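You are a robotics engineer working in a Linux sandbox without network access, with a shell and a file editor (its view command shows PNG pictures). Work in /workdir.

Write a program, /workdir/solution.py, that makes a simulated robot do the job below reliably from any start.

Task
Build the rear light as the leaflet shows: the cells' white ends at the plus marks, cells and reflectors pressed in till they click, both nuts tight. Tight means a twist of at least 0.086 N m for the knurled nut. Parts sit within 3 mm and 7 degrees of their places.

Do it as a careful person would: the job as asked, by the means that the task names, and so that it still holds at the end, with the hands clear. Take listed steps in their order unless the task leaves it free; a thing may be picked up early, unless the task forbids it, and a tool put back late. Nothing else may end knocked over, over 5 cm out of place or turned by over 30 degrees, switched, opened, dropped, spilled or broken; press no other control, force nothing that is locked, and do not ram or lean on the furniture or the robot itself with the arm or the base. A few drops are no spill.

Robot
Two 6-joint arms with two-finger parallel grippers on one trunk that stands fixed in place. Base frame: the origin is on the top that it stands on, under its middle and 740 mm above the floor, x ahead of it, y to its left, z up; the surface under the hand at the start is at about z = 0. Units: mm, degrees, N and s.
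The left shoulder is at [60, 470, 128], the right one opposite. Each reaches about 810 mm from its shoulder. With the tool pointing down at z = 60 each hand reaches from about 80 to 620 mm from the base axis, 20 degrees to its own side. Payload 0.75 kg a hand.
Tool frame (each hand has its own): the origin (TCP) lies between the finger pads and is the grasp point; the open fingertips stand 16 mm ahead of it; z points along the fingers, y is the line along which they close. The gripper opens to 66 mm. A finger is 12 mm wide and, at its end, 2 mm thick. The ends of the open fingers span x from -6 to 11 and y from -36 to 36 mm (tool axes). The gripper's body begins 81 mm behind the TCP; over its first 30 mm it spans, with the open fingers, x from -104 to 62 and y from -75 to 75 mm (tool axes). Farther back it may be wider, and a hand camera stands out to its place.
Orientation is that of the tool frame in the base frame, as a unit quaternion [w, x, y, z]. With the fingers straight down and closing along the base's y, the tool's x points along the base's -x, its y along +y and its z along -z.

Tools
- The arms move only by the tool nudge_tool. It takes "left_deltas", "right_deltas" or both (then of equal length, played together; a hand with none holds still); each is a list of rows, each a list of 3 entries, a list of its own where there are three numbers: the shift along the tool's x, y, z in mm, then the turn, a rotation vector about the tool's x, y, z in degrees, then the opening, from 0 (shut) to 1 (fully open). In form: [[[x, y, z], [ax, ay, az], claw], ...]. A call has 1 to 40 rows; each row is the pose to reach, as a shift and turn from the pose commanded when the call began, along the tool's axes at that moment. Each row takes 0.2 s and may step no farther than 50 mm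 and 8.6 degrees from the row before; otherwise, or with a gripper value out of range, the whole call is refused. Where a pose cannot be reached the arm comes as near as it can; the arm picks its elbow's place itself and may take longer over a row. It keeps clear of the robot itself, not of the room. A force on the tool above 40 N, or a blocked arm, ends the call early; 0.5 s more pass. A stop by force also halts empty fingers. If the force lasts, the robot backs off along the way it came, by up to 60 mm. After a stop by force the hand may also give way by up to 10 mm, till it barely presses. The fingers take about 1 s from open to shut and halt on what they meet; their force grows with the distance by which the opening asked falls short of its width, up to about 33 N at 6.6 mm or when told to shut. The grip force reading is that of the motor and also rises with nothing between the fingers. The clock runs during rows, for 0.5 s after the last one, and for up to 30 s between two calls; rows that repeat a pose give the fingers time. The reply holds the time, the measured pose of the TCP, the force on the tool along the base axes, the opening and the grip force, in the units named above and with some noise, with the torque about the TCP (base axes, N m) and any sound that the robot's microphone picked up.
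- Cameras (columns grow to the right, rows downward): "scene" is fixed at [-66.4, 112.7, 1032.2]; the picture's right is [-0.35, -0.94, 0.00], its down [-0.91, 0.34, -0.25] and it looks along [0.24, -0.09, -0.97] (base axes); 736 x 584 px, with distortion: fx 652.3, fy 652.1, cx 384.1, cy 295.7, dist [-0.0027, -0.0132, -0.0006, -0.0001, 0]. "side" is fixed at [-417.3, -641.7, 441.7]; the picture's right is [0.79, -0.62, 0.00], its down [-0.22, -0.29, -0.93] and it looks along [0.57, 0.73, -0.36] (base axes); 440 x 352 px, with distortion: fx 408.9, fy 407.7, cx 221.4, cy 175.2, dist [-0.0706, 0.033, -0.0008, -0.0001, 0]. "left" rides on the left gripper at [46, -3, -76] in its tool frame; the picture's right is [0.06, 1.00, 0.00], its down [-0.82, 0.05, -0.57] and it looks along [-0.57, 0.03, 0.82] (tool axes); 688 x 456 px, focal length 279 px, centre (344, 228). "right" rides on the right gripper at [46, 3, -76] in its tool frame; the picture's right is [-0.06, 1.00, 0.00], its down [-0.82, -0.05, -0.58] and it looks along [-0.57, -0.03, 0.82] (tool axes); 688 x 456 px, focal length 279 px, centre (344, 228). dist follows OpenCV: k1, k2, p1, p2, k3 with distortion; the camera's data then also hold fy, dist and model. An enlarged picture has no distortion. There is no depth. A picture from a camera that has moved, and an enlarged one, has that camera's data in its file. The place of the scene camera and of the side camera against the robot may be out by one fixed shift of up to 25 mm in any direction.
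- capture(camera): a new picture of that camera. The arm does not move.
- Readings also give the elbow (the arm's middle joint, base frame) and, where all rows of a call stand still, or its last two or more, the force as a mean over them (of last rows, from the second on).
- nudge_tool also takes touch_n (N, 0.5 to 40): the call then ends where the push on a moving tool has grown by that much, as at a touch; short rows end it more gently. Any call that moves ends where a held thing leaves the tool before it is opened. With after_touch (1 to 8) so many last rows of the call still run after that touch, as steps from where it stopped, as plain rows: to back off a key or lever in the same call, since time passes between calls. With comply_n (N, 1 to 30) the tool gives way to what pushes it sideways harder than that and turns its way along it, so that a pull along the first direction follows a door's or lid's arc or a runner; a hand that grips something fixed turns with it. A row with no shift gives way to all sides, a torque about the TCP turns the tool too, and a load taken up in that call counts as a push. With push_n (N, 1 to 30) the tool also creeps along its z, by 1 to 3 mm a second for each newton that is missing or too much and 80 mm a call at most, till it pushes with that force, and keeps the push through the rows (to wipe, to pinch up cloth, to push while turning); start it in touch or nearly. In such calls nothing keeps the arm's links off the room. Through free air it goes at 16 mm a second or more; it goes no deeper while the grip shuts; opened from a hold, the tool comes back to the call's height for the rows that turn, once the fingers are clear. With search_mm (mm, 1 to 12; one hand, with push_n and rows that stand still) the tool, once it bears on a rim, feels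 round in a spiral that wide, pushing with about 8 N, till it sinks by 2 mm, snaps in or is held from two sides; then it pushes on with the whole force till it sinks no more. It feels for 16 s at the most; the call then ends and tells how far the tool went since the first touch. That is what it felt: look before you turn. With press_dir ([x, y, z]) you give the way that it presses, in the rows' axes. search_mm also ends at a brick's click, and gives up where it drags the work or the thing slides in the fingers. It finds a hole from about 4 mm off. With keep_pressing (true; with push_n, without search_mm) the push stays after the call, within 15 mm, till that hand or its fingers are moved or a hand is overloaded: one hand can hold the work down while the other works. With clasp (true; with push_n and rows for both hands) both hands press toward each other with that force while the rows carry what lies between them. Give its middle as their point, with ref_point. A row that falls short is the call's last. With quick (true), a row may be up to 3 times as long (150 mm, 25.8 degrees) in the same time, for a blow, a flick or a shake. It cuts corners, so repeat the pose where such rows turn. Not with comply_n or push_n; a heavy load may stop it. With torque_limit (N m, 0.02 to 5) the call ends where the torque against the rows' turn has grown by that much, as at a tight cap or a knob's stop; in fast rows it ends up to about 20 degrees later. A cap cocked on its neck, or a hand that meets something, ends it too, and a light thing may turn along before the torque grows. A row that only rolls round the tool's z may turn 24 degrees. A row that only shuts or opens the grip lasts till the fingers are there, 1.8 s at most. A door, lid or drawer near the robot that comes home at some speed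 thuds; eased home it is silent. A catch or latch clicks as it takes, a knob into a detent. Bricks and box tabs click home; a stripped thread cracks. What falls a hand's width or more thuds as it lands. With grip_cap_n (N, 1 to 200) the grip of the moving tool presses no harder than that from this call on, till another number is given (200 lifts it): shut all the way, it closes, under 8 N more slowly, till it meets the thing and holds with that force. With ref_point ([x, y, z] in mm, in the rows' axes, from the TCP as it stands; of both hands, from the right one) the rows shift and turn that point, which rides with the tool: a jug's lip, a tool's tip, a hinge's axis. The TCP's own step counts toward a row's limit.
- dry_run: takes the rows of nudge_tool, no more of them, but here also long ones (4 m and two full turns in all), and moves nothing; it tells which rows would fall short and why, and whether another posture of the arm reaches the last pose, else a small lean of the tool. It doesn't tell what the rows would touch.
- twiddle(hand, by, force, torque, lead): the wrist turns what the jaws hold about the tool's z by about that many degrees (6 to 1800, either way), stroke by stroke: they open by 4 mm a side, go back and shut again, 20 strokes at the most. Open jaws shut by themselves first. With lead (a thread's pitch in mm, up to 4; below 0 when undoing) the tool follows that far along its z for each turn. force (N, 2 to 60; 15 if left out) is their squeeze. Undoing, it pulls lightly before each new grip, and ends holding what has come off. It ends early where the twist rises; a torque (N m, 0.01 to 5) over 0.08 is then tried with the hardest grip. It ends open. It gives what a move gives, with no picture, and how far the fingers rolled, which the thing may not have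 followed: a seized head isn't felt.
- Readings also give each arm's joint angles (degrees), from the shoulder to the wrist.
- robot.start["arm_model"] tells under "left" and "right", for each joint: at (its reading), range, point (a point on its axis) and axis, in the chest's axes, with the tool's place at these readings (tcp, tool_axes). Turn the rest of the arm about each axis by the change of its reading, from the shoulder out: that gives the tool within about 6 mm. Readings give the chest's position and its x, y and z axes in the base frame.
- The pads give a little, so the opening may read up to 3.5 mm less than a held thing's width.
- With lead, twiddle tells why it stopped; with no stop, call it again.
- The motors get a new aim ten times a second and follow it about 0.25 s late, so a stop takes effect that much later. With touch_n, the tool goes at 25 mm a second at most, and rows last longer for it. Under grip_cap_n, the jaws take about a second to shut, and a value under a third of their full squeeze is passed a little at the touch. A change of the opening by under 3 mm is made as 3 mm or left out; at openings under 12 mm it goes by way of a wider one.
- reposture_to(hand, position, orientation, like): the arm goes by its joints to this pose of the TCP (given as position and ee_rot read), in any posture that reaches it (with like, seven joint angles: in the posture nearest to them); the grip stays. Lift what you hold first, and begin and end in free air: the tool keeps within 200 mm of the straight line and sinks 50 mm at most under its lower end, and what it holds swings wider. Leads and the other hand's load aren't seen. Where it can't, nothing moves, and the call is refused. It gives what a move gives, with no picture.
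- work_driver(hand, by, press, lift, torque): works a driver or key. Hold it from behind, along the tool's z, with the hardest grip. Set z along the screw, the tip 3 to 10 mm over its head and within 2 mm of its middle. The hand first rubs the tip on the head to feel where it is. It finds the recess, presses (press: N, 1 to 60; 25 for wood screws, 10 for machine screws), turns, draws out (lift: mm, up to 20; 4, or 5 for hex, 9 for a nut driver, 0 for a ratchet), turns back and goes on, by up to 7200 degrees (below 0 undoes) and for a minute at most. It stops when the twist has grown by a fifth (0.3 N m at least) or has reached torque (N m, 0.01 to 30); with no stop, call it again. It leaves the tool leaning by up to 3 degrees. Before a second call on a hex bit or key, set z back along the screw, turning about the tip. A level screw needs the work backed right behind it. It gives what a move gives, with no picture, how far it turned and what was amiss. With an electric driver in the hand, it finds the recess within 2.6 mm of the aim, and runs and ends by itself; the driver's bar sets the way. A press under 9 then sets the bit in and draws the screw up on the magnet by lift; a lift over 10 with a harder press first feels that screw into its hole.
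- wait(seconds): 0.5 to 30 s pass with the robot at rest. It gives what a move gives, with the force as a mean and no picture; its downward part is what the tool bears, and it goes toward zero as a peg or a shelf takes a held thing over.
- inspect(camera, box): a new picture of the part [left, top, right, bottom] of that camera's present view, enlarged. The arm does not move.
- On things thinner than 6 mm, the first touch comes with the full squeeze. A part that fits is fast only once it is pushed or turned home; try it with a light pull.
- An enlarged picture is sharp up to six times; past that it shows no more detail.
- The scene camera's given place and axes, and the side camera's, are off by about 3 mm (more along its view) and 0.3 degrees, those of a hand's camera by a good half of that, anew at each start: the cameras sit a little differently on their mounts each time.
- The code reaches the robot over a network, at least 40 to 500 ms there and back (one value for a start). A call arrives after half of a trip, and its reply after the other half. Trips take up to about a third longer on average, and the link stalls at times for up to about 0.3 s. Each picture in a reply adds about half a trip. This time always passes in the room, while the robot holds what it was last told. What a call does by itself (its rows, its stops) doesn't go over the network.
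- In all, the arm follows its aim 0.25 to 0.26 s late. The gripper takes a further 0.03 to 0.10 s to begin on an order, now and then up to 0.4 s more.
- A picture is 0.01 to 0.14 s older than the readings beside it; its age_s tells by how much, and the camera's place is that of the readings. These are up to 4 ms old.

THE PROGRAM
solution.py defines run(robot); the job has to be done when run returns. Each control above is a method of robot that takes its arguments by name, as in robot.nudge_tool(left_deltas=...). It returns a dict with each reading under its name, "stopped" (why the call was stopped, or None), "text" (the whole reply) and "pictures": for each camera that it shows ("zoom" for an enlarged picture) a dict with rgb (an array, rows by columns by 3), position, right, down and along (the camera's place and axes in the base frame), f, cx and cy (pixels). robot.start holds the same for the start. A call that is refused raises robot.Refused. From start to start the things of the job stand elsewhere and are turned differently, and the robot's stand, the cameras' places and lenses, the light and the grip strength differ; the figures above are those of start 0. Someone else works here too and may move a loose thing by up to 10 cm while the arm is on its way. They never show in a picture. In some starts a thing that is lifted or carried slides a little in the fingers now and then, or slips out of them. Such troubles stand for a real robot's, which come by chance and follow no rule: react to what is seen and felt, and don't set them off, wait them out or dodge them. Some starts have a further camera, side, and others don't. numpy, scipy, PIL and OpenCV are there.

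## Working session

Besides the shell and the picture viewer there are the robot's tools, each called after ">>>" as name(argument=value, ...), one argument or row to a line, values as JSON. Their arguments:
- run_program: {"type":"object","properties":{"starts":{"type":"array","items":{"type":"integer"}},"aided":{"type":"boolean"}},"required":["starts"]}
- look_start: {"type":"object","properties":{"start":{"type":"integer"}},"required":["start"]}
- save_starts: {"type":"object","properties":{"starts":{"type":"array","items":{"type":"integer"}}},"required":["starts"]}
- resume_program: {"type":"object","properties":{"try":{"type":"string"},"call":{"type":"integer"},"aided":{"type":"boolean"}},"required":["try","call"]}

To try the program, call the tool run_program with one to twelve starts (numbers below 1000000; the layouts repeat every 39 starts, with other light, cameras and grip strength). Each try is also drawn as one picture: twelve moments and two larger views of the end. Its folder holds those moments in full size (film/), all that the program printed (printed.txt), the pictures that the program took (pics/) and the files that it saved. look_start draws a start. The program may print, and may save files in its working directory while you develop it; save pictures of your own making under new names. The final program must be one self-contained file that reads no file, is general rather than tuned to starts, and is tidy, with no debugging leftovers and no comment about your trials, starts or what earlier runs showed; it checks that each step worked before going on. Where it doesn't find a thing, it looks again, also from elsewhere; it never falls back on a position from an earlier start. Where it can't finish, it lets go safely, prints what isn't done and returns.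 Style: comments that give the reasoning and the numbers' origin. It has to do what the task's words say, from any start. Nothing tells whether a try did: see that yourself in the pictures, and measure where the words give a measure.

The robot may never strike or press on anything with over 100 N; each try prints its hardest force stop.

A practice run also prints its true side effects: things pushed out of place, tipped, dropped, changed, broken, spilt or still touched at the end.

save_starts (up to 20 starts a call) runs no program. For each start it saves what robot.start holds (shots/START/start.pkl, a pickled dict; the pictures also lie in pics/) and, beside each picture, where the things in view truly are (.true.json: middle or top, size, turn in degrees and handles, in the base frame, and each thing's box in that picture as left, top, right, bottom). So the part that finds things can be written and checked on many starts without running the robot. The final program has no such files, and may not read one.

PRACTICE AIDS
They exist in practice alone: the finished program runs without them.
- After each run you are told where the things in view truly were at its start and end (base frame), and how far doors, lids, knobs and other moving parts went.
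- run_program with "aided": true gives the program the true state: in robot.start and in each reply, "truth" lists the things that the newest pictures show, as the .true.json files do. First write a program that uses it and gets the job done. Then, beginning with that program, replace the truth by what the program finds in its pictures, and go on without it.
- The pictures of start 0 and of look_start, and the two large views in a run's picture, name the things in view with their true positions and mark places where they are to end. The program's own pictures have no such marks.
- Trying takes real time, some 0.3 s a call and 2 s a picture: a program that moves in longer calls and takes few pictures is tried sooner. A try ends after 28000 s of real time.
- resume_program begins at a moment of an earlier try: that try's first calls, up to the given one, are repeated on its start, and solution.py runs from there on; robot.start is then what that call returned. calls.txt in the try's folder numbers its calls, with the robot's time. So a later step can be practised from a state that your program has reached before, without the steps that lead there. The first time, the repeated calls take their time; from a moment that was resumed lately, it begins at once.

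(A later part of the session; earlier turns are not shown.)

View /workdir/dev/a.png

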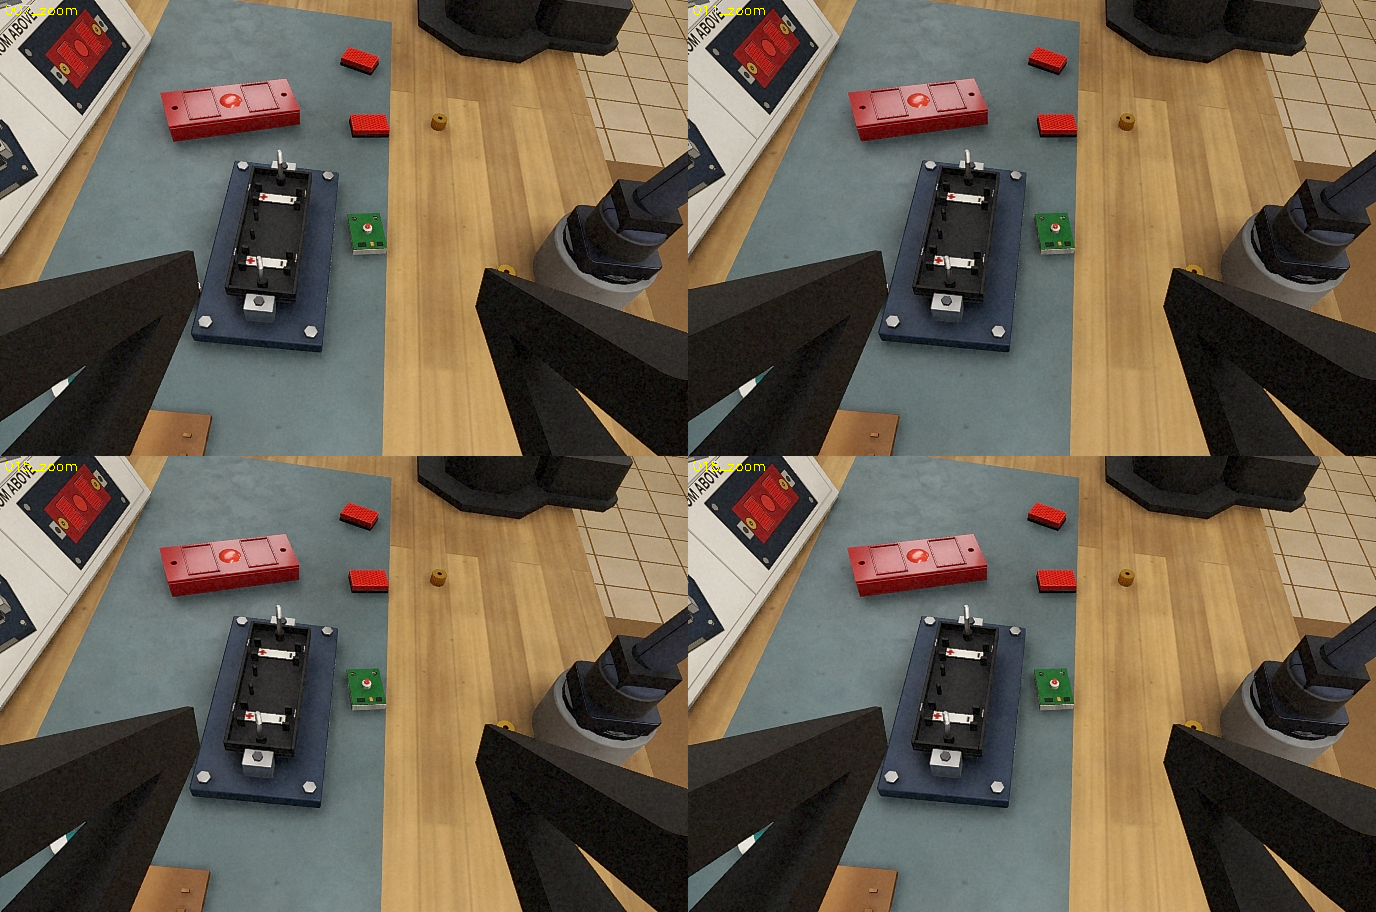

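```bash
cd /workdir && ls -la . src dev && cat src/a_base.py src/b_vision.py
```

```text
.:
total 64
drwxr-xr-x  8 agent agent  4096 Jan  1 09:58 .
drwxr-xr-x 22 root  root   4096 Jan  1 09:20 ..
drwxr-xr-x  2 agent agent  4096 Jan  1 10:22 dev
drwxr-xr-x  2 agent agent  4096 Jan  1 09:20 pics
drwxr-xr-x 29 agent agent  4096 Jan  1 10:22 runs
drwxr-xr-x 42 agent agent  4096 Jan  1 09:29 shots
-rw-r--r--  1 agent agent 31773 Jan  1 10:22 solution.py
drwxr-xr-x  2 agent agent  4096 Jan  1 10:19 src
drwxr-xr-x  3 agent agent  4096 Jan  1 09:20 start0

dev:
total 37348
drwxr-xr-x 2 agent agent    4096 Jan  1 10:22 .
drwxr-xr-x 8 agent agent    4096 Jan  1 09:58 ..
-rw-r--r-- 1 agent agent 2200132 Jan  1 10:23 a.png
-rw-r--r-- 1 agent agent 2106483 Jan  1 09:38 b.png
-rw-r--r-- 1 agent agent    4626 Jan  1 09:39 ba0.py
-rw-r--r-- 1 agent agent    2082 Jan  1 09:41 ba1.pkl
-rw-r--r-- 1 agent agent     605 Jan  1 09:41 ba1.py
-rw-r--r-- 1 agent agent    1827 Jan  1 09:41 ba2.py
-rw-r--r-- 1 agent agent    1251 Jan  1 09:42 ba3.py
-rw-r--r-- 1 agent agent     122 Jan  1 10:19 build.py
-rw-r--r-- 1 agent agent 2247146 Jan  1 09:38 c.png
-rw-r--r-- 1 agent agent    1686 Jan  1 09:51 cal1.py
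-rw-r--r-- 1 agent agent    2150 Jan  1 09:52 cal2.py
-rw-r--r-- 1 agent agent    1859 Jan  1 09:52 cal3.py
-rw-r--r-- 1 agent agent  263535 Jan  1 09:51 cal_007_start12.pkl
-rw-r--r-- 1 agent agent  263375 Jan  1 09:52 cal_007_start29.pkl
-rw-r--r-- 1 agent agent  263666 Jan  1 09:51 cal_007_start5.pkl
-rw-r--r-- 1 agent agent    1515 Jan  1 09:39 cams0.pkl
-rw-r--r-- 1 agent agent    1432 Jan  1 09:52 fr1.py
-rw-r--r-- 1 agent agent     435 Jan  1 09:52 fr2.py
-rw-r--r-- 1 agent agent    1242 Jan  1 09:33 geo.py
-rw-r--r-- 1 agent agent    3599 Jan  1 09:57 head0.py
-rw-r--r-- 1 agent agent    1145 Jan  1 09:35 kin.py
-rw-r--r-- 1 agent agent    2160 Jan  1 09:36 lib0.py
-rw-r--r-- 1 agent agent 2564710 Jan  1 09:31 m0.png
-rw-r--r-- 1 agent agent 2510588 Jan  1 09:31 m12.png
-rw-r--r-- 1 agent agent 2419281 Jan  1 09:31 m16.png
-rw-r--r-- 1 agent agent 2545754 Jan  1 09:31 m20.png
-rw-r--r-- 1 agent agent 2599377 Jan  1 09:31 m24.png
-rw-r--r-- 1 agent agent 2578785 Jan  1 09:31 m28.png
-rw-r--r-- 1 agent agent 2383142 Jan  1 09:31 m32.png
-rw-r--r-- 1 agent agent 2660076 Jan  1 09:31 m36.png
-rw-r--r-- 1 agent agent 2437792 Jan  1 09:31 m4.png
-rw-r--r-- 1 agent agent 2453873 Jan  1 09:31 m8.png
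-rw-r--r-- 1 agent agent     617 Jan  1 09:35 mo.py
-rw-r--r-- 1 agent agent     760 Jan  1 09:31 mont.py
-rw-r--r-- 1 agent agent    9005 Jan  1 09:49 shapes_p.py
-rw-r--r-- 1 agent agent     672 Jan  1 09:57 st1.py
-rw-r--r-- 1 agent agent     407 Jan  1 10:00 st2.py
-rw-r--r-- 1 agent agent     609 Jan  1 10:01 st3.py
-rw-r--r-- 1 agent agent     777 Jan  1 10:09 st4.py
-rw-r--r-- 1 agent agent     983 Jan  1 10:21 sv0.py
-rw-r--r-- 1 agent agent    1255 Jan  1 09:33 t1.py
-rw-r--r-- 1 agent agent     829 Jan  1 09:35 t2.py
-rw-r--r-- 1 agent agent     762 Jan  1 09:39 t3.py
-rw-r--r-- 1 agent agent 2851219 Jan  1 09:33 top0.png
-rw-r--r-- 1 agent agent 2714264 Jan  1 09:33 top1.png
-rw-r--r-- 1 agent agent    1208 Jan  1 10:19 x_collect.py
-rw-r--r-- 1 agent agent    1275 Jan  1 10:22 x_grip.py

src:
total 44
drwxr-xr-x 2 agent agent  4096 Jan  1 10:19 .
drwxr-xr-x 8 agent agent  4096 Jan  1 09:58 ..
-rw-r--r-- 1 agent agent  1604 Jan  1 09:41 a_base.py
-rw-r--r-- 1 agent agent 13557 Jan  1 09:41 b_vision.py
-rw-r--r-- 1 agent agent  3978 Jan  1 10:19 c_shapes.py
-rw-r--r-- 1 agent agent 11359 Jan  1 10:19 d_arm.py
import math

import cv2
import numpy as np
from scipy.spatial.transform import Rotation

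# ----------------------------------------------------------------------------------------
# Geometry. Poses are 4 x 4 matrices; lengths are in mm and angles in degrees throughout.
# ----------------------------------------------------------------------------------------
EX, EY, EZ = np.eye(3)
DEG = math.pi / 180


def turn(vector):
    return cv2.Rodrigues(np.asarray(vector, float) * DEG)[0]


def turn_vector(R):
    return Rotation.from_matrix(R).as_rotvec() / DEG


def pose(position=(0, 0, 0), R=None, yaw=0.0):
    T = np.eye(4)
    T[:3, :3] = turn(EZ * yaw) if R is None else R
    T[:3, 3] = position
    return T


def inverse(T):
    return pose(-T[:3, :3].T @ T[:3, 3], T[:3, :3].T)


def carry(T, points):
    return np.asarray(points, float) @ T[:3, :3].T + T[:3, 3]


def displaced(T, twist):
    """T shifted and turned about its own origin, both along the parent's axes."""
    return pose(T[:3, 3] + twist[:3], turn(twist[3:]) @ T[:3, :3])


def gap(T, start):
    """The twist that takes start to T."""
    return np.r_[T[:3, 3] - start[:3, 3], turn_vector(T[:3, :3] @ start[:3, :3].T)]


def heading(v):
    return math.atan2(v[1], v[0]) / DEG


def wrap(angle, period=360.0):
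    return (angle + period / 2) % period - period / 2


def unit(v):
    v = np.asarray(v, float)
    return v / np.maximum(np.linalg.norm(v, axis=-1, keepdims=True), 1e-9)


def angle_between(a, b):
    return math.acos(np.clip(unit(a) @ unit(b), -1, 1)) / DEG


def norm(v):
    return float(np.linalg.norm(v))


# ----------------------------------------------------------------------------------------
# Vision: a thing's pose is found by laying its known edges onto the edges in a picture.
# ----------------------------------------------------------------------------------------
# A tone is a mix of log R, G, B that is higher on a thing than beside it. Steps in it do not
# depend on exposure or colour cast. ANY takes a step of either sign.
ANY, LIGHT, DARK, RED, GREEN, TEAL, YELLOW, BLUE, PALE = range(9)
TONES = np.array([[0, 0, 0], [.33, .34, .33], [-.33, -.34, -.33], [1, -.7, -.3], [-.6, 1, -.4],
                  [-1, .6, .4], [.4, .6, -1], [-.5, -1.5, 2], [1, 0, 0]], np.float32)
OUTLINE, MARK, FLANK = range(3)


class View:
    """One picture with its lens and the camera's pose as read."""

    def __init__(self, picture, hidden=()):
        self.rgb = np.asarray(picture["rgb"])
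        self.f, self.centre = float(picture["f"]), np.array([picture["cx"], picture["cy"]])
        self.dist = np.array(picture.get("dist", [0] * 5), float)
        self.fy = float(picture.get("fy", self.f))
        u, _, vt = np.linalg.svd(np.array([picture[k] for k in ("right", "down", "along")], float).T)
        self.pose = pose(picture["position"], u @ vt)
        self.size = np.array(self.rgb.shape[1::-1])
        self.smooth = cv2.GaussianBlur(self.rgb.astype(np.float32), (0, 0), 0.7)
        self.clear = np.ones(self.rgb.shape[:2], np.uint8)
        for outline in hidden:
            cv2.fillPoly(self.clear, [np.round(self.project(outline)).astype(np.int32)], 0)

    def project(self, points):
        """Pixels of points given in the camera's frame."""
        n = points[..., :2] / np.maximum(points[..., 2:], 1.0)
        if self.dist.any():
            r2 = np.minimum((n * n).sum(-1, keepdims=True), 1.5)
            n = n * (1 + self.dist[0] * r2 + self.dist[1] * r2 * r2)
        return n * [self.f, self.fy] + self.centre

    def shows(self, pixels, margin=3):
        inside = ((pixels >= margin) & (pixels < self.size - 1 - margin)).all(-1)
        at = np.clip(np.round(pixels), 0, self.size - 1).astype(int)
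        return inside & (self.clear[at[..., 1], at[..., 0]] > 0)

    def colours(self, pixels):
        flat = pixels.reshape(len(pixels), -1, 2).astype(np.float32)
        found = cv2.remap(self.smooth, flat, None, cv2.INTER_LINEAR, borderMode=cv2.BORDER_REPLICATE)
        return found.reshape(pixels.shape[:-1] + (3,))


class Shape:
    """Points along a thing's edges, and boxes that stand for its bulk.

    An OUTLINE point lies on a rounded edge between two faces and counts while just one of them
    faces the camera. A MARK is a border on one face. A FLANK lies on a cylinder's axis and
    stands for one of its two sides. Each has the direction that leads off the thing.
    """

    def __init__(self):
        self.points = np.zeros((0, 15))     # place, tangent, two normals, radius, kind, tone
        self.boxes = []

    def add(self, places, tangent, first, second, radius, kind, tone):
        rows = np.zeros((len(places), 15))
        rows[:, :3], rows[:, 3:6], rows[:, 6:9], rows[:, 9:12] = places, tangent, first, second
        rows[:, 12:] = radius, kind, tone
        self.points = np.vstack([self.points, rows])

    def line(self, a, b, first, second, kind, tone, radius=0.0, count=None):
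        a, b = np.array(a, float), np.array(b, float)
        count = count or int(np.clip(round(norm(b - a) / 1.5), 2, 36))
        along = (np.arange(count)[:, None] + 0.8) / (count + 0.6)
        self.add(a + along * (b - a), unit(b - a), first, second, radius, kind, tone)

    def ring(self, centre, size, face, kind, tone, radius=0.0, count=40, hole=False):
        a = unit(np.cross(face, EX))
        t = (np.arange(count)[:, None] + 0.5) * 2 * math.pi / count
        out = np.cos(t) * a + np.sin(t) * np.cross(face, a)
        self.add(centre + out * (size - radius), np.cross(face, out), face, -out if hole else out,
                 radius, kind, tone)

    def flanks(self, a, b, size, tone, count=None):
        for side in (EX, -EX):
            self.line(a, b, side, side, FLANK, tone, size, count)

    def border(self, corners, z, kind, tone, radius=0.0, face=EZ, count=None):
        """The sides of a level polygon whose corners run anticlockwise."""
        corners = np.c_[corners, np.full(len(corners), z)]
        for a, b in zip(corners, np.roll(corners, -1, 0)):
            out = unit(np.cross(b - a, EZ))
            inward = (out + face) * radius
            self.line(a - inward, b - inward, face, out, kind, tone, radius, count)

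    def solid(self, centre, half_x, half_y, low, high):
        self.boxes.append((np.array([centre[0], centre[1], (low + high) / 2]),
                           np.array([half_x, half_y, (high - low) / 2])))

    def hides(self, points, eye, margin):
        """Which of the points lie behind this shape's boxes, grown by margin, as seen from eye."""
        hidden = np.zeros(len(points), bool)
        ray = eye - points
        ray[np.abs(ray) < 1e-6] = 1e-6
        for centre, half in self.boxes:
            a, b = (centre - half - margin - points) / ray, (centre + half + margin - points) / ray
            enter, leave = np.minimum(a, b).max(1), np.maximum(a, b).min(1)
            hidden |= (enter < leave) & (enter > 0) & (enter < 1)
        return hidden

    def seen_from(self, eye):
        """Places, tangents, outward directions and tones of all points, and which of them show."""
        P = self.points
        kind, first, second = P[:, 13], P[:, 6:9], P[:, 9:12]
        sight = unit(eye - P[:, :3])
        a, b = (sight * first).sum(1), (sight * second).sum(1)
        across = unit(np.cross(P[:, 3:6], sight))
        lean = np.where((kind == MARK)[:, None], second, first + second)
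        sign = np.where(kind == FLANK, first[:, 0], np.sign((across * lean).sum(1)))
        out = across * sign[:, None]
        places = P[:, :3] + out * P[:, 12:13]
        shown = np.where(kind == MARK, a > 0.15, (kind == FLANK) | (a * b < 0))
        return places, P[:, 3:6], out, P[:, 14].astype(int), shown & ~self.hides(places, eye, 0.2)


def rectangle(x, y, half_x, half_y):
    return np.array([[1, 1], [-1, 1], [-1, -1], [1, -1]]) * [half_x, half_y] + [x, y]


def visible_edges(shape, T, view, others=()):
    """Edge points of the shape, at T in the camera's frame, that the view should show."""
    places, tangents, out, tones, shown = shape.seen_from(inverse(T)[:3, 3])
    points = carry(T, places)
    for other, where in others:
        back = inverse(where)
        shown &= ~other.hides(carry(back, points), back[:3, 3], 0.8)
    pixels = view.project(points)
    shown &= view.shows(pixels) & (points[:, 2] > 20)
    index = np.flatnonzero(shown)
    points, pixels = points[index], pixels[index]
    along = unit(view.project(points + 0.1 * tangents[index] @ T[:3, :3].T) - pixels)
    normals = along[:, ::-1] * [1, -1]
    outward = view.project(points + 0.1 * out[index] @ T[:3, :3].T) - pixels
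    normals *= np.where((normals * outward).sum(1, keepdims=True) < 0, -1, 1)
    return places[index], pixels, normals, tones[index], index


def edge_profiles(view, pixels, normals, tones, reach):
    """How much each place within reach pixels across an edge looks like it (0 to 1), and the step."""
    steps = np.arange(-reach - 2, reach + 3)[None, :, None, None]
    beside = np.array([-1.5, 0, 1.5])[None, None, :, None]
    n = normals[:, None, None, :]
    rgb = view.colours(pixels[:, None, None, :] + n * steps + n[..., ::-1] * [1, -1] * beside).mean(2)
    size = np.linalg.norm(rgb[:, :-2] - rgb[:, 2:], axis=2)
    log = np.log(rgb + 20)                   # the 20 keeps the grain in dark places small
    drop = log[:, :-2] - log[:, 2:]
    signed = np.einsum("nkc,nc->nk", drop, TONES[tones])
    signed = np.where((tones == ANY)[:, None], np.linalg.norm(drop, axis=2) * 0.6, signed)
    signed = np.maximum(signed - 0.02, 0)
    return signed / (signed + 0.12), size


def find_edges(view, pixels, normals, tones, reach):
    """For each point, the offset of the best edge along its normal and that edge's quality."""
    quality, size = edge_profiles(view, pixels, normals, tones, reach)
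    before, here, after = size[:, :-2], size[:, 1:-1], size[:, 2:]
    offsets = np.arange(-reach, reach + 1)
    score = quality[:, 1:-1] * ((here >= before) & (here > after))
    best = (score * np.exp(-0.7 * (offsets / reach) ** 2)).argmax(1)
    at = np.arange(len(best)), best
    fine = 0.5 * (before[at] - after[at]) / np.minimum(before[at] - 2 * here[at] + after[at], -1e-6)
    return offsets[best] + np.clip(fine, -0.5, 0.5), score[at]


def freedom(frame, shifts, turns, origin):
    """Twists (columns) of a thing at origin when frame shifts and turns along its own axes by these sizes."""
    R, lever = frame[:3, :3], origin - frame[:3, 3]
    columns = [np.r_[R[:, k] * s, 0, 0, 0] for k, s in enumerate(shifts) if s]
    columns += [np.r_[np.cross(R[:, k], lever) * s * DEG, R[:, k] * s] for k, s in enumerate(turns) if s]
    return np.array(columns).T


def pixel_slopes(view, T, places, normals):
    """Pixels along each normal per unit of a twist of T."""
    points = carry(T, places)
    z = points[:, 2:]
    slope = np.c_[normals, -(normals * points[:, :2] / z).sum(1)] * view.f / z
    return np.c_[slope, np.cross(points - T[:3, 3], slope) * DEG]


class Fit:
    """A pose in the camera's frame, the share and number of edge points that agree, its covariance."""

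    def __init__(self, T, share=0.0, count=0, covariance=None):
        self.pose, self.share, self.count = T, share, count
        self.covariance = np.eye(6) * 1e4 if covariance is None else covariance


def refine(shape, T, views, free, others=(), reach=6, start=None):
    """Gauss-Newton on the edges; free holds the twists, of one standard deviation each, that T may take."""
    z = np.zeros(free.shape[1]) if start is None else np.array(start, float)
    fit = Fit(T)
    for width in (reach, reach, reach * 0.6, reach * 0.4, 2, 2):
        width = int(max(width, 2))
        now = displaced(T, free @ z)
        slopes, offsets, weights = [], [], []
        for view in views:
            places, pixels, normals, tones, _ = visible_edges(shape, now, view, others)
            if len(places):
                offset, quality = find_edges(view, pixels, normals, tones, width)
                slopes.append(pixel_slopes(view, now, places, normals) @ free)
                offsets.append(offset)
                weights.append(quality)
        if sum(map(len, offsets)) < 8:
            return Fit(T)
        J, e, quality = np.vstack(slopes), np.concatenate(offsets), np.concatenate(weights)
        step = np.zeros_like(z)
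        for scale in np.geomspace(max(width * 0.5, 1.0), max(width * 0.15, 0.6), 5):
            w = quality / (1 + ((e - J @ step) / scale) ** 2) ** 2 / max(scale, 1.0) ** 2
            H = J.T @ (J * w[:, None]) + np.eye(len(z))
            step = np.linalg.solve(H, J.T @ (w * e) - z)
        z += step
        agree = (np.abs(e - J @ step) < 1.2) & (quality > 0.25)
        fit = Fit(displaced(T, free @ z), agree.mean(), int(agree.sum()), free @ np.linalg.solve(H, free.T))
    return fit


def search(shape, T, views, free, others=(), keep=4):
    """Like refine, but from afar: slides the edges over the first view and refines the best matches."""
    view = views[0]
    places, pixels, normals, tones, _ = visible_edges(shape, T, view, others)
    if len(places) < 8:
        return Fit(T)
    every = max(1, len(places) // 130)
    places, pixels, normals, tones = places[::every], pixels[::every], normals[::every], tones[::every]
    moves = np.concatenate([pixel_slopes(view, T, places, np.tile(n, (len(places), 1))) @ free
                            for n in np.eye(2)])
    _, spread, axes = np.linalg.svd(moves / math.sqrt(len(places)), full_matrices=False)
    if spread[0] < 2.0:
        return refine(shape, T, views, free, others)
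    # A grid out to 2.7 standard deviations along the directions that move the edges most.
    pitch = 3.0
    while np.prod(2 * np.floor(2.7 * spread / pitch) + 1) > 30000:
        pitch *= 1.15
    ranges = [np.arange(-(2.7 * s // pitch), 2.7 * s // pitch + 1) * pitch / max(s, 1e-6) for s in spread]
    grid = np.stack(np.meshgrid(*ranges), -1).reshape(-1, len(spread))
    grid = grid[np.linalg.norm(grid, axis=1) < 3.2] @ axes
    log = cv2.GaussianBlur(np.log(view.smooth + 20), (0, 0), pitch * 0.4)
    gx, gy = cv2.Sobel(log, -1, 1, 0, scale=pitch / 8), cv2.Sobel(log, -1, 0, 1, scale=pitch / 8)
    shifted = (moves @ grid.T).reshape(2, len(places), -1) + pixels.T[:, :, None]
    x, y = (np.clip(np.round(shifted[k]), 0, view.size[k] - 1).astype(int) for k in (0, 1))
    score = np.zeros(len(grid))
    for i, (n, tone) in enumerate(zip(normals, tones)):
        drop = -(gx[y[i], x[i]] * n[0] + gy[y[i], x[i]] * n[1])
        signed = np.linalg.norm(drop, axis=1) * 0.6 if tone == ANY else drop @ TONES[tone]
        score += signed / (np.abs(signed) + 0.12) * view.clear[y[i], x[i]]
    score = score / len(places) - 0.006 * (grid ** 2).sum(1)
    fits = []
    for _ in range(keep):
        best = score.argmax()
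        if score[best] < 0:
            break
        fits.append(refine(shape, T, views, free, others, max(6, 1.5 * pitch), grid[best]))
        score[np.linalg.norm((grid - grid[best]) @ axes.T * spread, axis=1) < 1.7 * pitch] = -1
    return max(fits, key=lambda fit: fit.share * fit.count, default=Fit(T))
```

```bash
cd /workdir && cat src/c_shapes.py src/d_arm.py
```

```text
# ----------------------------------------------------------------------------------------
# The things. All sizes were measured in enlarged camera pictures. The holder's frame stands on
# the table under the middle of the housing, x toward the plus marks and y along its length.
# A part's frame lies in the middle of its underside, a cell's in the middle of its axis.
# ----------------------------------------------------------------------------------------
FLOOR_Z, WALL_Z, STUD_Z = 27.0, 36.1, 64.7
CELL_Y, STUD_Y, FRAME_Y = 38.0, 61.0, 33.0
TIP_Z = 16.2                                 # the fingertips, ahead of the TCP


def hexagon(x, y, size):
    t = np.arange(6) * 60 * DEG
    return np.c_[x + size * np.cos(t), y + size * np.sin(t)]


def holder_shape():
    shape = Shape()
    shape.border(rectangle(0, 0, 55, 105), 12, OUTLINE, BLUE, 1.2, count=30)
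    shape.border(rectangle(0, 0, 29, 72), WALL_Z, OUTLINE, DARK, 0.5, count=24)
    shape.solid((0, 0), 55, 105, 0, 10.5)
    shape.solid((0, 0), 29, 72, 12, 26)
    a, w = 3.3, 1.14
    plus = np.array([(a, -w), (a, w), (w, w), (w, a), (-w, a), (-w, w), (-a, w), (-a, -w), (-w, -w),
                     (-w, -a), (w, -a), (w, -w)])
    for s in (1, -1):
        for t in (1, -1):                    # bolts, cell clips and contact tabs
            shape.border(hexagon(44 * t, 94 * s, 5.75), 16.2, OUTLINE, LIGHT, 0.3, count=3)
            shape.solid((44 * t, 94 * s), 4.5, 4.5, 12, 15.5)
            for u in (9.1, -9.1):
                shape.solid((19.5 * t, CELL_Y * s + u), 3, 1.5, 26, 37.5)
            shape.solid((26 * t, CELL_Y * s), 0.5, 5, 26, 40.5)
        shape.solid((28 * s, 0), 1, 72, 26, WALL_Z)
        shape.solid((0, 71 * s), 29, 1, 26, WALL_Z)
        shape.border(rectangle(0, CELL_Y * s, 17.08, 4.65), 30.7, MARK, LIGHT, count=12)
        shape.border(rectangle(-13.1, CELL_Y * s, 0.85, 2.73), 30.7, MARK, DARK, count=2)
        shape.border(plus + [13.3, CELL_Y * s], 30.7, MARK, RED, count=1)
        shape.border(rectangle(0, 80.15 * s, 11.6, 7.55), 31.2, OUTLINE, LIGHT, 0.4, count=8)
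        shape.solid((0, 80.15 * s), 11.3, 7.2, 12, 30.5)
        shape.solid((0, 80.15 * s), 4.5, 4.5, 31, 34)
        shape.flanks((0, STUD_Y * s, 42), (0, STUD_Y * s, 63), 2.5, ANY, count=12)
        shape.ring(np.array([0, STUD_Y * s, STUD_Z]), 1.5, EZ, OUTLINE, ANY, count=10)
        shape.solid((0, STUD_Y * s), 2.5, 2.5, 26, STUD_Z)
        shape.solid((0, STUD_Y * s), 5, 5, 26, 35)
        shape.flanks((16, 11 * s, 30), (16, 11 * s, 37), 2, DARK, count=5)
        shape.solid((16, 11 * s), 2, 2, 26, 40)
    return shape


def fingers_shape(opening):
    """The edges of both fingers that face the hand camera, in the tool's frame."""
    shape = Shape()
    for s in (1, -1):
        def at(x, y, z):
            return x, s * (opening / 2 + y), z
        shape.line(at(8.5, 0.05, TIP_Z), at(-1.2, 0.05, TIP_Z), -EZ, -s * EY, MARK, DARK, count=10)
        shape.line(at(-1.2, 0.05, TIP_Z), at(-15.7, 3.9, -25), -EZ, -EX, MARK, DARK, count=24)
        shape.line(at(8.5, 1.65, TIP_Z), at(15.3, 18.4, -20), -EZ, EZ, MARK, DARK, count=24)
    return shape


def finger_outlines(opening):
    """What the fingers hide from the hand camera, with a margin of about 1 mm."""
    outline = np.array([(10, -0.8, 17.5), (10, 2.8, 17.5), (17, 19.5, -20), (24, 30, -42), (24, 90, -42),
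                        (-60, 90, -42), (-75, 4, -45), (-17, 2.6, -25), (-2.2, -0.8, TIP_Z)])
    return [(outline + [0, opening / 2, 0]) * [1, s, 1] for s in (1, -1)]


def finger_points(opening):
    """Points all over the outside of both fingers, up to 60 mm behind their tips."""
    points = []
    for up in (0, 3, 6, 10, 14, 19, 24, 30, 36, 44, 52, 60):
        thick = 1.8 + 0.463 * min(up, 45)
        for x in np.linspace(-1.2 - 0.35 * up, 8.5 + 0.19 * up, 4 + up // 8):
            points += [(x, s * (opening / 2 + y), TIP_Z - up) for s in (1, -1) for y in (0.3, thick)]
    return np.array(points)

# ----------------------------------------------------------------------------------------
# The arms. The joints run from the shoulder to the wrist's roll; side is 1 (left) or -1.
# ----------------------------------------------------------------------------------------
UPPER_ARM, FOREARM, HAND = np.array([60.0, 0, 300]), 300.0, 199.6       # from start["arm_model"]
JOINT_LOW = np.array([-170, -100, 28, -170, 8, -168])       # a little inside the joints' ranges,
JOINT_HIGH = np.array([170, 68, 170, 170, 122, 168])        # and clear of a straight elbow or wrist
FULL_OPENING = 66.0
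DOWN = np.diag([-1.0, 1, -1])


class Trouble(Exception):
    """A step did not go as it should."""


def shoulder(side):
    return np.array([60.0, 470 * side, 128])


def chain(q, side):
    """The tool's pose, and its twist per degree of each joint."""
    R, at = np.eye(3), shoulder(side)
    axes, points = [], []
    links = (0 * EZ, UPPER_ARM, FOREARM * EZ, 0 * EZ, 0 * EZ, HAND * EZ)
    for angle, axis, link in zip(q, (-side * EZ, EY, EY, -side * EZ, EY, -side * EZ), links):
        axes.append(R @ axis)
        points.append(at)
        R = R @ turn(axis * angle)
        at = at + R @ link
    return pose(at, R), np.c_[np.cross(axes, at - np.array(points)) * DEG, axes].T


def joints_for(T, side):
    """The joints for a tool pose, elbow up. Out of reach, the elbow comes out straight."""
    wrist = T[:3, 3] - HAND * T[:3, 2] - shoulder(side)
    upper, kink = norm(UPPER_ARM), heading(UPPER_ARM[::-2])
    bend = math.acos(np.clip((wrist @ wrist - upper ** 2 - FOREARM ** 2) / (2 * upper * FOREARM), -1, 1))
    lean = heading((wrist[2], norm(wrist[:2])))
    lean -= heading((upper + FOREARM * math.cos(bend), FOREARM * math.sin(bend)))
    W = (turn(EZ * heading(wrist)) @ turn(EY * (lean + bend / DEG))).T @ T[:3, :3]
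    return np.array([-side * heading(wrist), lean - kink, kink + bend / DEG, -side * heading(W[:2, 2]),
                     angle_between(W[:, 2], EZ), -side * heading((-W[2, 0], W[2, 1]))])


def camera_mount(side):
    """The hand camera in the tool's frame, as the robot's data have it."""
    axes = [[.0599 * side, .9982, 0], [-.8168, .049 * side, -.5748], [-.5737, .0344 * side, .8183]]
    return pose((46.5, -2.75 * side, -76.1), Rotation.from_matrix(np.transpose(axes)).as_matrix())


class Calibration:
    """Where the fingers truly are for given joint readings, learnt from sightings of the holder.

    The unknowns are each joint's zero, the shift and tilt of the arm's foot, and the shift and
    tilt of the fingers on the wrist.
    """
    SPREAD = np.array([1.5, 1, 1, 3, 2.5, 2.5, 12, 12, 3, 0.25, 0.25, 0.4, 0.3, 0.7, 0.15, 0.15])
    FLOOR = np.diag([0.2, 0.2, 0.2, 0.05, 0.05, 0.05]) ** 2        # what this model leaves unexplained

    def __init__(self, side):
        self.side = side
        self.values = np.zeros(len(self.SPREAD))
        self.covariance = np.diag(self.SPREAD ** 2)
        self.sightings = []

    def predict(self, q):
        """The tool's true pose, and its twist per unit of each unknown."""
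        v = self.values
        middle = pose((250, 0, 0))           # the foot tilts about the middle of the work
        foot = displaced(middle, np.r_[v[6:11], 0]) @ inverse(middle)
        T, J = chain(q + v[:6], self.side)
        T = foot @ T @ pose(v[11:14], turn(np.r_[v[14:], 0]))
        moves = [freedom(frame, (1, 1, 1), (1, 1, 0), T[:3, 3]) for frame in (middle, T)]
        return T, np.c_[J, moves[0], moves[1]]

    def joints(self, T):
        q = joints_for(T, self.side) - self.values[:6]
        for _ in range(3):
            model = chain(q + self.values[:6], self.side)[0]
            q = joints_for(model @ inverse(self.predict(q)[0]) @ T, self.side) - self.values[:6]
        return np.r_[q[:5], wrap(q[5])]

    def learn(self, q, T, covariance):
        self.sightings.append((q, T, np.linalg.inv(covariance + self.FLOOR)))
        for _ in range(2):
            H, b = np.diag(self.SPREAD ** -2.0), -self.values / self.SPREAD ** 2
            for joints, seen, weight in self.sightings:
                expected, J = self.predict(joints)
                miss = gap(seen, expected)
                weight = weight / max(1.0, miss @ weight @ miss / 40) if seen is not T else weight
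                H, b = H + J.T @ weight @ J, b + J.T @ weight @ miss
            self.covariance = np.linalg.inv(H)
            self.values = self.values + self.covariance @ b


class Arm:
    """Moves one arm's fingers to true poses, in spite of its soft, sticking joints."""

    def __init__(self, robot, name):
        self.robot, self.name = robot, name
        self.side = 1 if name == "left" else -1
        self.calibration = Calibration(self.side)
        self.mount = camera_mount(self.side)
        self.read(robot.start)
        self.command, self.in_step = self.q.copy(), False
        self.claw = self.opening / FULL_OPENING
        self.learnt_lag = np.zeros((2, 6))

    def read(self, reply):
        # The angles come rounded to 0.1 degrees, about 1 mm at the tool; its position is finer.
        q = np.delete(reply[self.name + "_joint angles"], 2)
        T, J = chain(q, self.side)
        miss = np.array(reply[self.name + "_position"]) - T[:3, 3]
        self.q = q + np.linalg.solve(J[:3].T @ J[:3] + 3 * np.eye(6), J[:3].T @ miss)
        self.opening = float(reply[self.name + "_opening"])
        self.force = np.array(reply.get(self.name + "_mean force", reply[self.name + "_ft_force"]))
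        self.reply = reply

    @property
    def tool(self):
        return self.calibration.predict(self.q)[0]

    def reaches(self, T):
        q = self.calibration.joints(T)
        return bool((q > JOINT_LOW).all() and (q < JOINT_HIGH).all())

    def lag(self, q):
        """How far the joints stop from their command when they come rising (row 0) or falling."""
        reach = norm((chain(q, self.side)[0] @ [0, 0, -HAND, 1])[:2] - shoulder(self.side)[:2])
        return np.array([[-0.15, 0.3, 0.05, -0.2, -0.2, -0.25], [0.15, reach / 260, 0.95, 0.2, 0.2, 0.25]])

    def rows_to(self, commands, claw, step):
        """Straight lines through these joint commands, as rows from the present command."""
        start = chain(self.command, self.side)[0]
        rows, last = [], self.command
        for q in commands:
            a, b = chain(last, self.side)[0], chain(q, self.side)[0]
            turning = abs(q[5] - last[5] - q[0] + last[0]) + np.abs(q - last)[3] + abs((q - last) @ [0, 1, 1, 0, 1, 0])
            count = max(1, math.ceil(norm(b[:3, 3] - a[:3, 3]) / step), math.ceil(turning / 7.5))
            for t in np.arange(1, count + 1) / count:
                R = chain(last + t * (q - last), self.side)[0][:3, :3]
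                rows.append(pose(a[:3, 3] + t * (b[:3, 3] - a[:3, 3]), R))
            last = q
        return start, rows

    def send(self, commands, opening=None, step=25.0, hold=0, **options):
        """Plays the way through these joint commands. False if it was cut short."""
        self.claw = self.claw if opening is None else float(np.clip(opening / FULL_OPENING, 0, 1))
        start, poses = self.rows_to(commands, self.claw, step)
        poses += poses[-1:] * hold
        while poses:
            part, poses = poses[:40], poses[40:]
            moves = [inverse(start) @ T for T in part]
            rows = [[T[:3, 3].tolist(), turn_vector(T[:3, :3]).tolist(), self.claw] for T in moves]
            self.read(self.robot.nudge_tool(**{self.name + "_deltas": rows}, **options))
            if self.reply["stopped"]:
                self.lose_step()
                return False
            start = part[-1]
        self.command = commands[-1]
        return True

    def lose_step(self):
        """The robot has set its command itself; take it to lie amid the joints' play."""
        self.command, self.in_step = self.q - self.lag(self.q).mean(0), False

    def get_in_step(self):
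        """Rows count from the last command, so that has to be known. For free air only."""
        T = chain(self.command, self.side)[0]
        self.read(self.robot.reposture_to(
            hand=self.name, position=T[:3, 3].tolist(), like=np.insert(self.command, 2, 0).tolist(),
            orientation=np.roll(Rotation.from_matrix(T[:3, :3]).as_quat(), 1).tolist()))
        self.in_step = True

    def go(self, *poses, **options):
        """Through these true poses, each joint's command set ahead by what that joint will lag."""
        commands, last, command = [], self.q, self.command
        for T in poses:
            q = self.calibration.joints(T)
            falling, moving = (q < last).astype(int), np.abs(q - last) > 0.035
            lag = (self.lag(q) + self.learnt_lag)[falling, range(6)]
            command = np.where(moving, q - lag, command)
            commands.append(command)
            last = q
        done = self.send(commands, **options)
        if done:
            self.learnt_lag[falling, range(6)] += np.clip(self.q - q, -0.5, 0.5) * moving
            self.learnt_lag = np.clip(self.learnt_lag, -0.7, 0.7)
        return done

    def sink(self, depth, **options):
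        """Moves the command straight down and leaves everything else about it as it is."""
        T = chain(self.command, self.side)[0]
        J = chain(self.q + self.calibration.values[:6], self.side)[1]
        way = chain(self.q, self.side)[1] @ np.linalg.solve(J, [0, 0, -depth, 0, 0, 0])
        q = joints_for(displaced(T, np.r_[way[:3], 0, 0, 0]), self.side)
        return self.send([self.command + wrap(q - self.command)], **options)

    def miss(self, T, point):
        """How far a point of the tool is from where T has it: sideways, upward, and the angle."""
        now = self.tool
        off = carry(now, point) - carry(T, point)
        return norm(off[:2]), off[2], norm(gap(now, T)[3:])

    def come_down(self, T, point, tolerance, heights=(11, 8, 5.5, 3.5, 1.7, 0), tries=4):
        """Lowers the tool to T until the point is within tolerance of the plumb line.

        Shoulder, elbow and wrist stick when they turn back, so each correction goes with a step down.
        """
        for attempt in range(tries):
            self.go(raised(T, heights[0] + 6), raised(T, heights[0]), step=8)
            for height in heights[1:]:
                aside, above, angle = self.miss(T, point)
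                if aside < 0.7 * tolerance and angle < 0.8:
                    self.sink(max(above - height, 0))
                else:
                    self.go(raised(T, height))
            aside, above, angle = self.miss(T, point)
            if aside < tolerance * (1 + 0.15 * attempt) and angle < 1.3:
                return True
        return False

    def look(self, box=None):
        """A picture from the hand's camera, with the joints at that moment."""
        if box is None:
            picture = self.robot.capture(camera=self.name)["pictures"][self.name]
        else:
            picture = self.robot.inspect(camera=self.name, box=box)["pictures"]["zoom"]
        view = View(picture, [carry(inverse(self.mount), o) for o in finger_outlines(self.opening)])
        q = joints_for(view.pose @ inverse(camera_mount(self.side)), self.side)
        self.q = self.q + wrap(q - self.q)
        return view


def raised(T, height):
    return displaced(T, [0, 0, height, 0, 0, 0])
```

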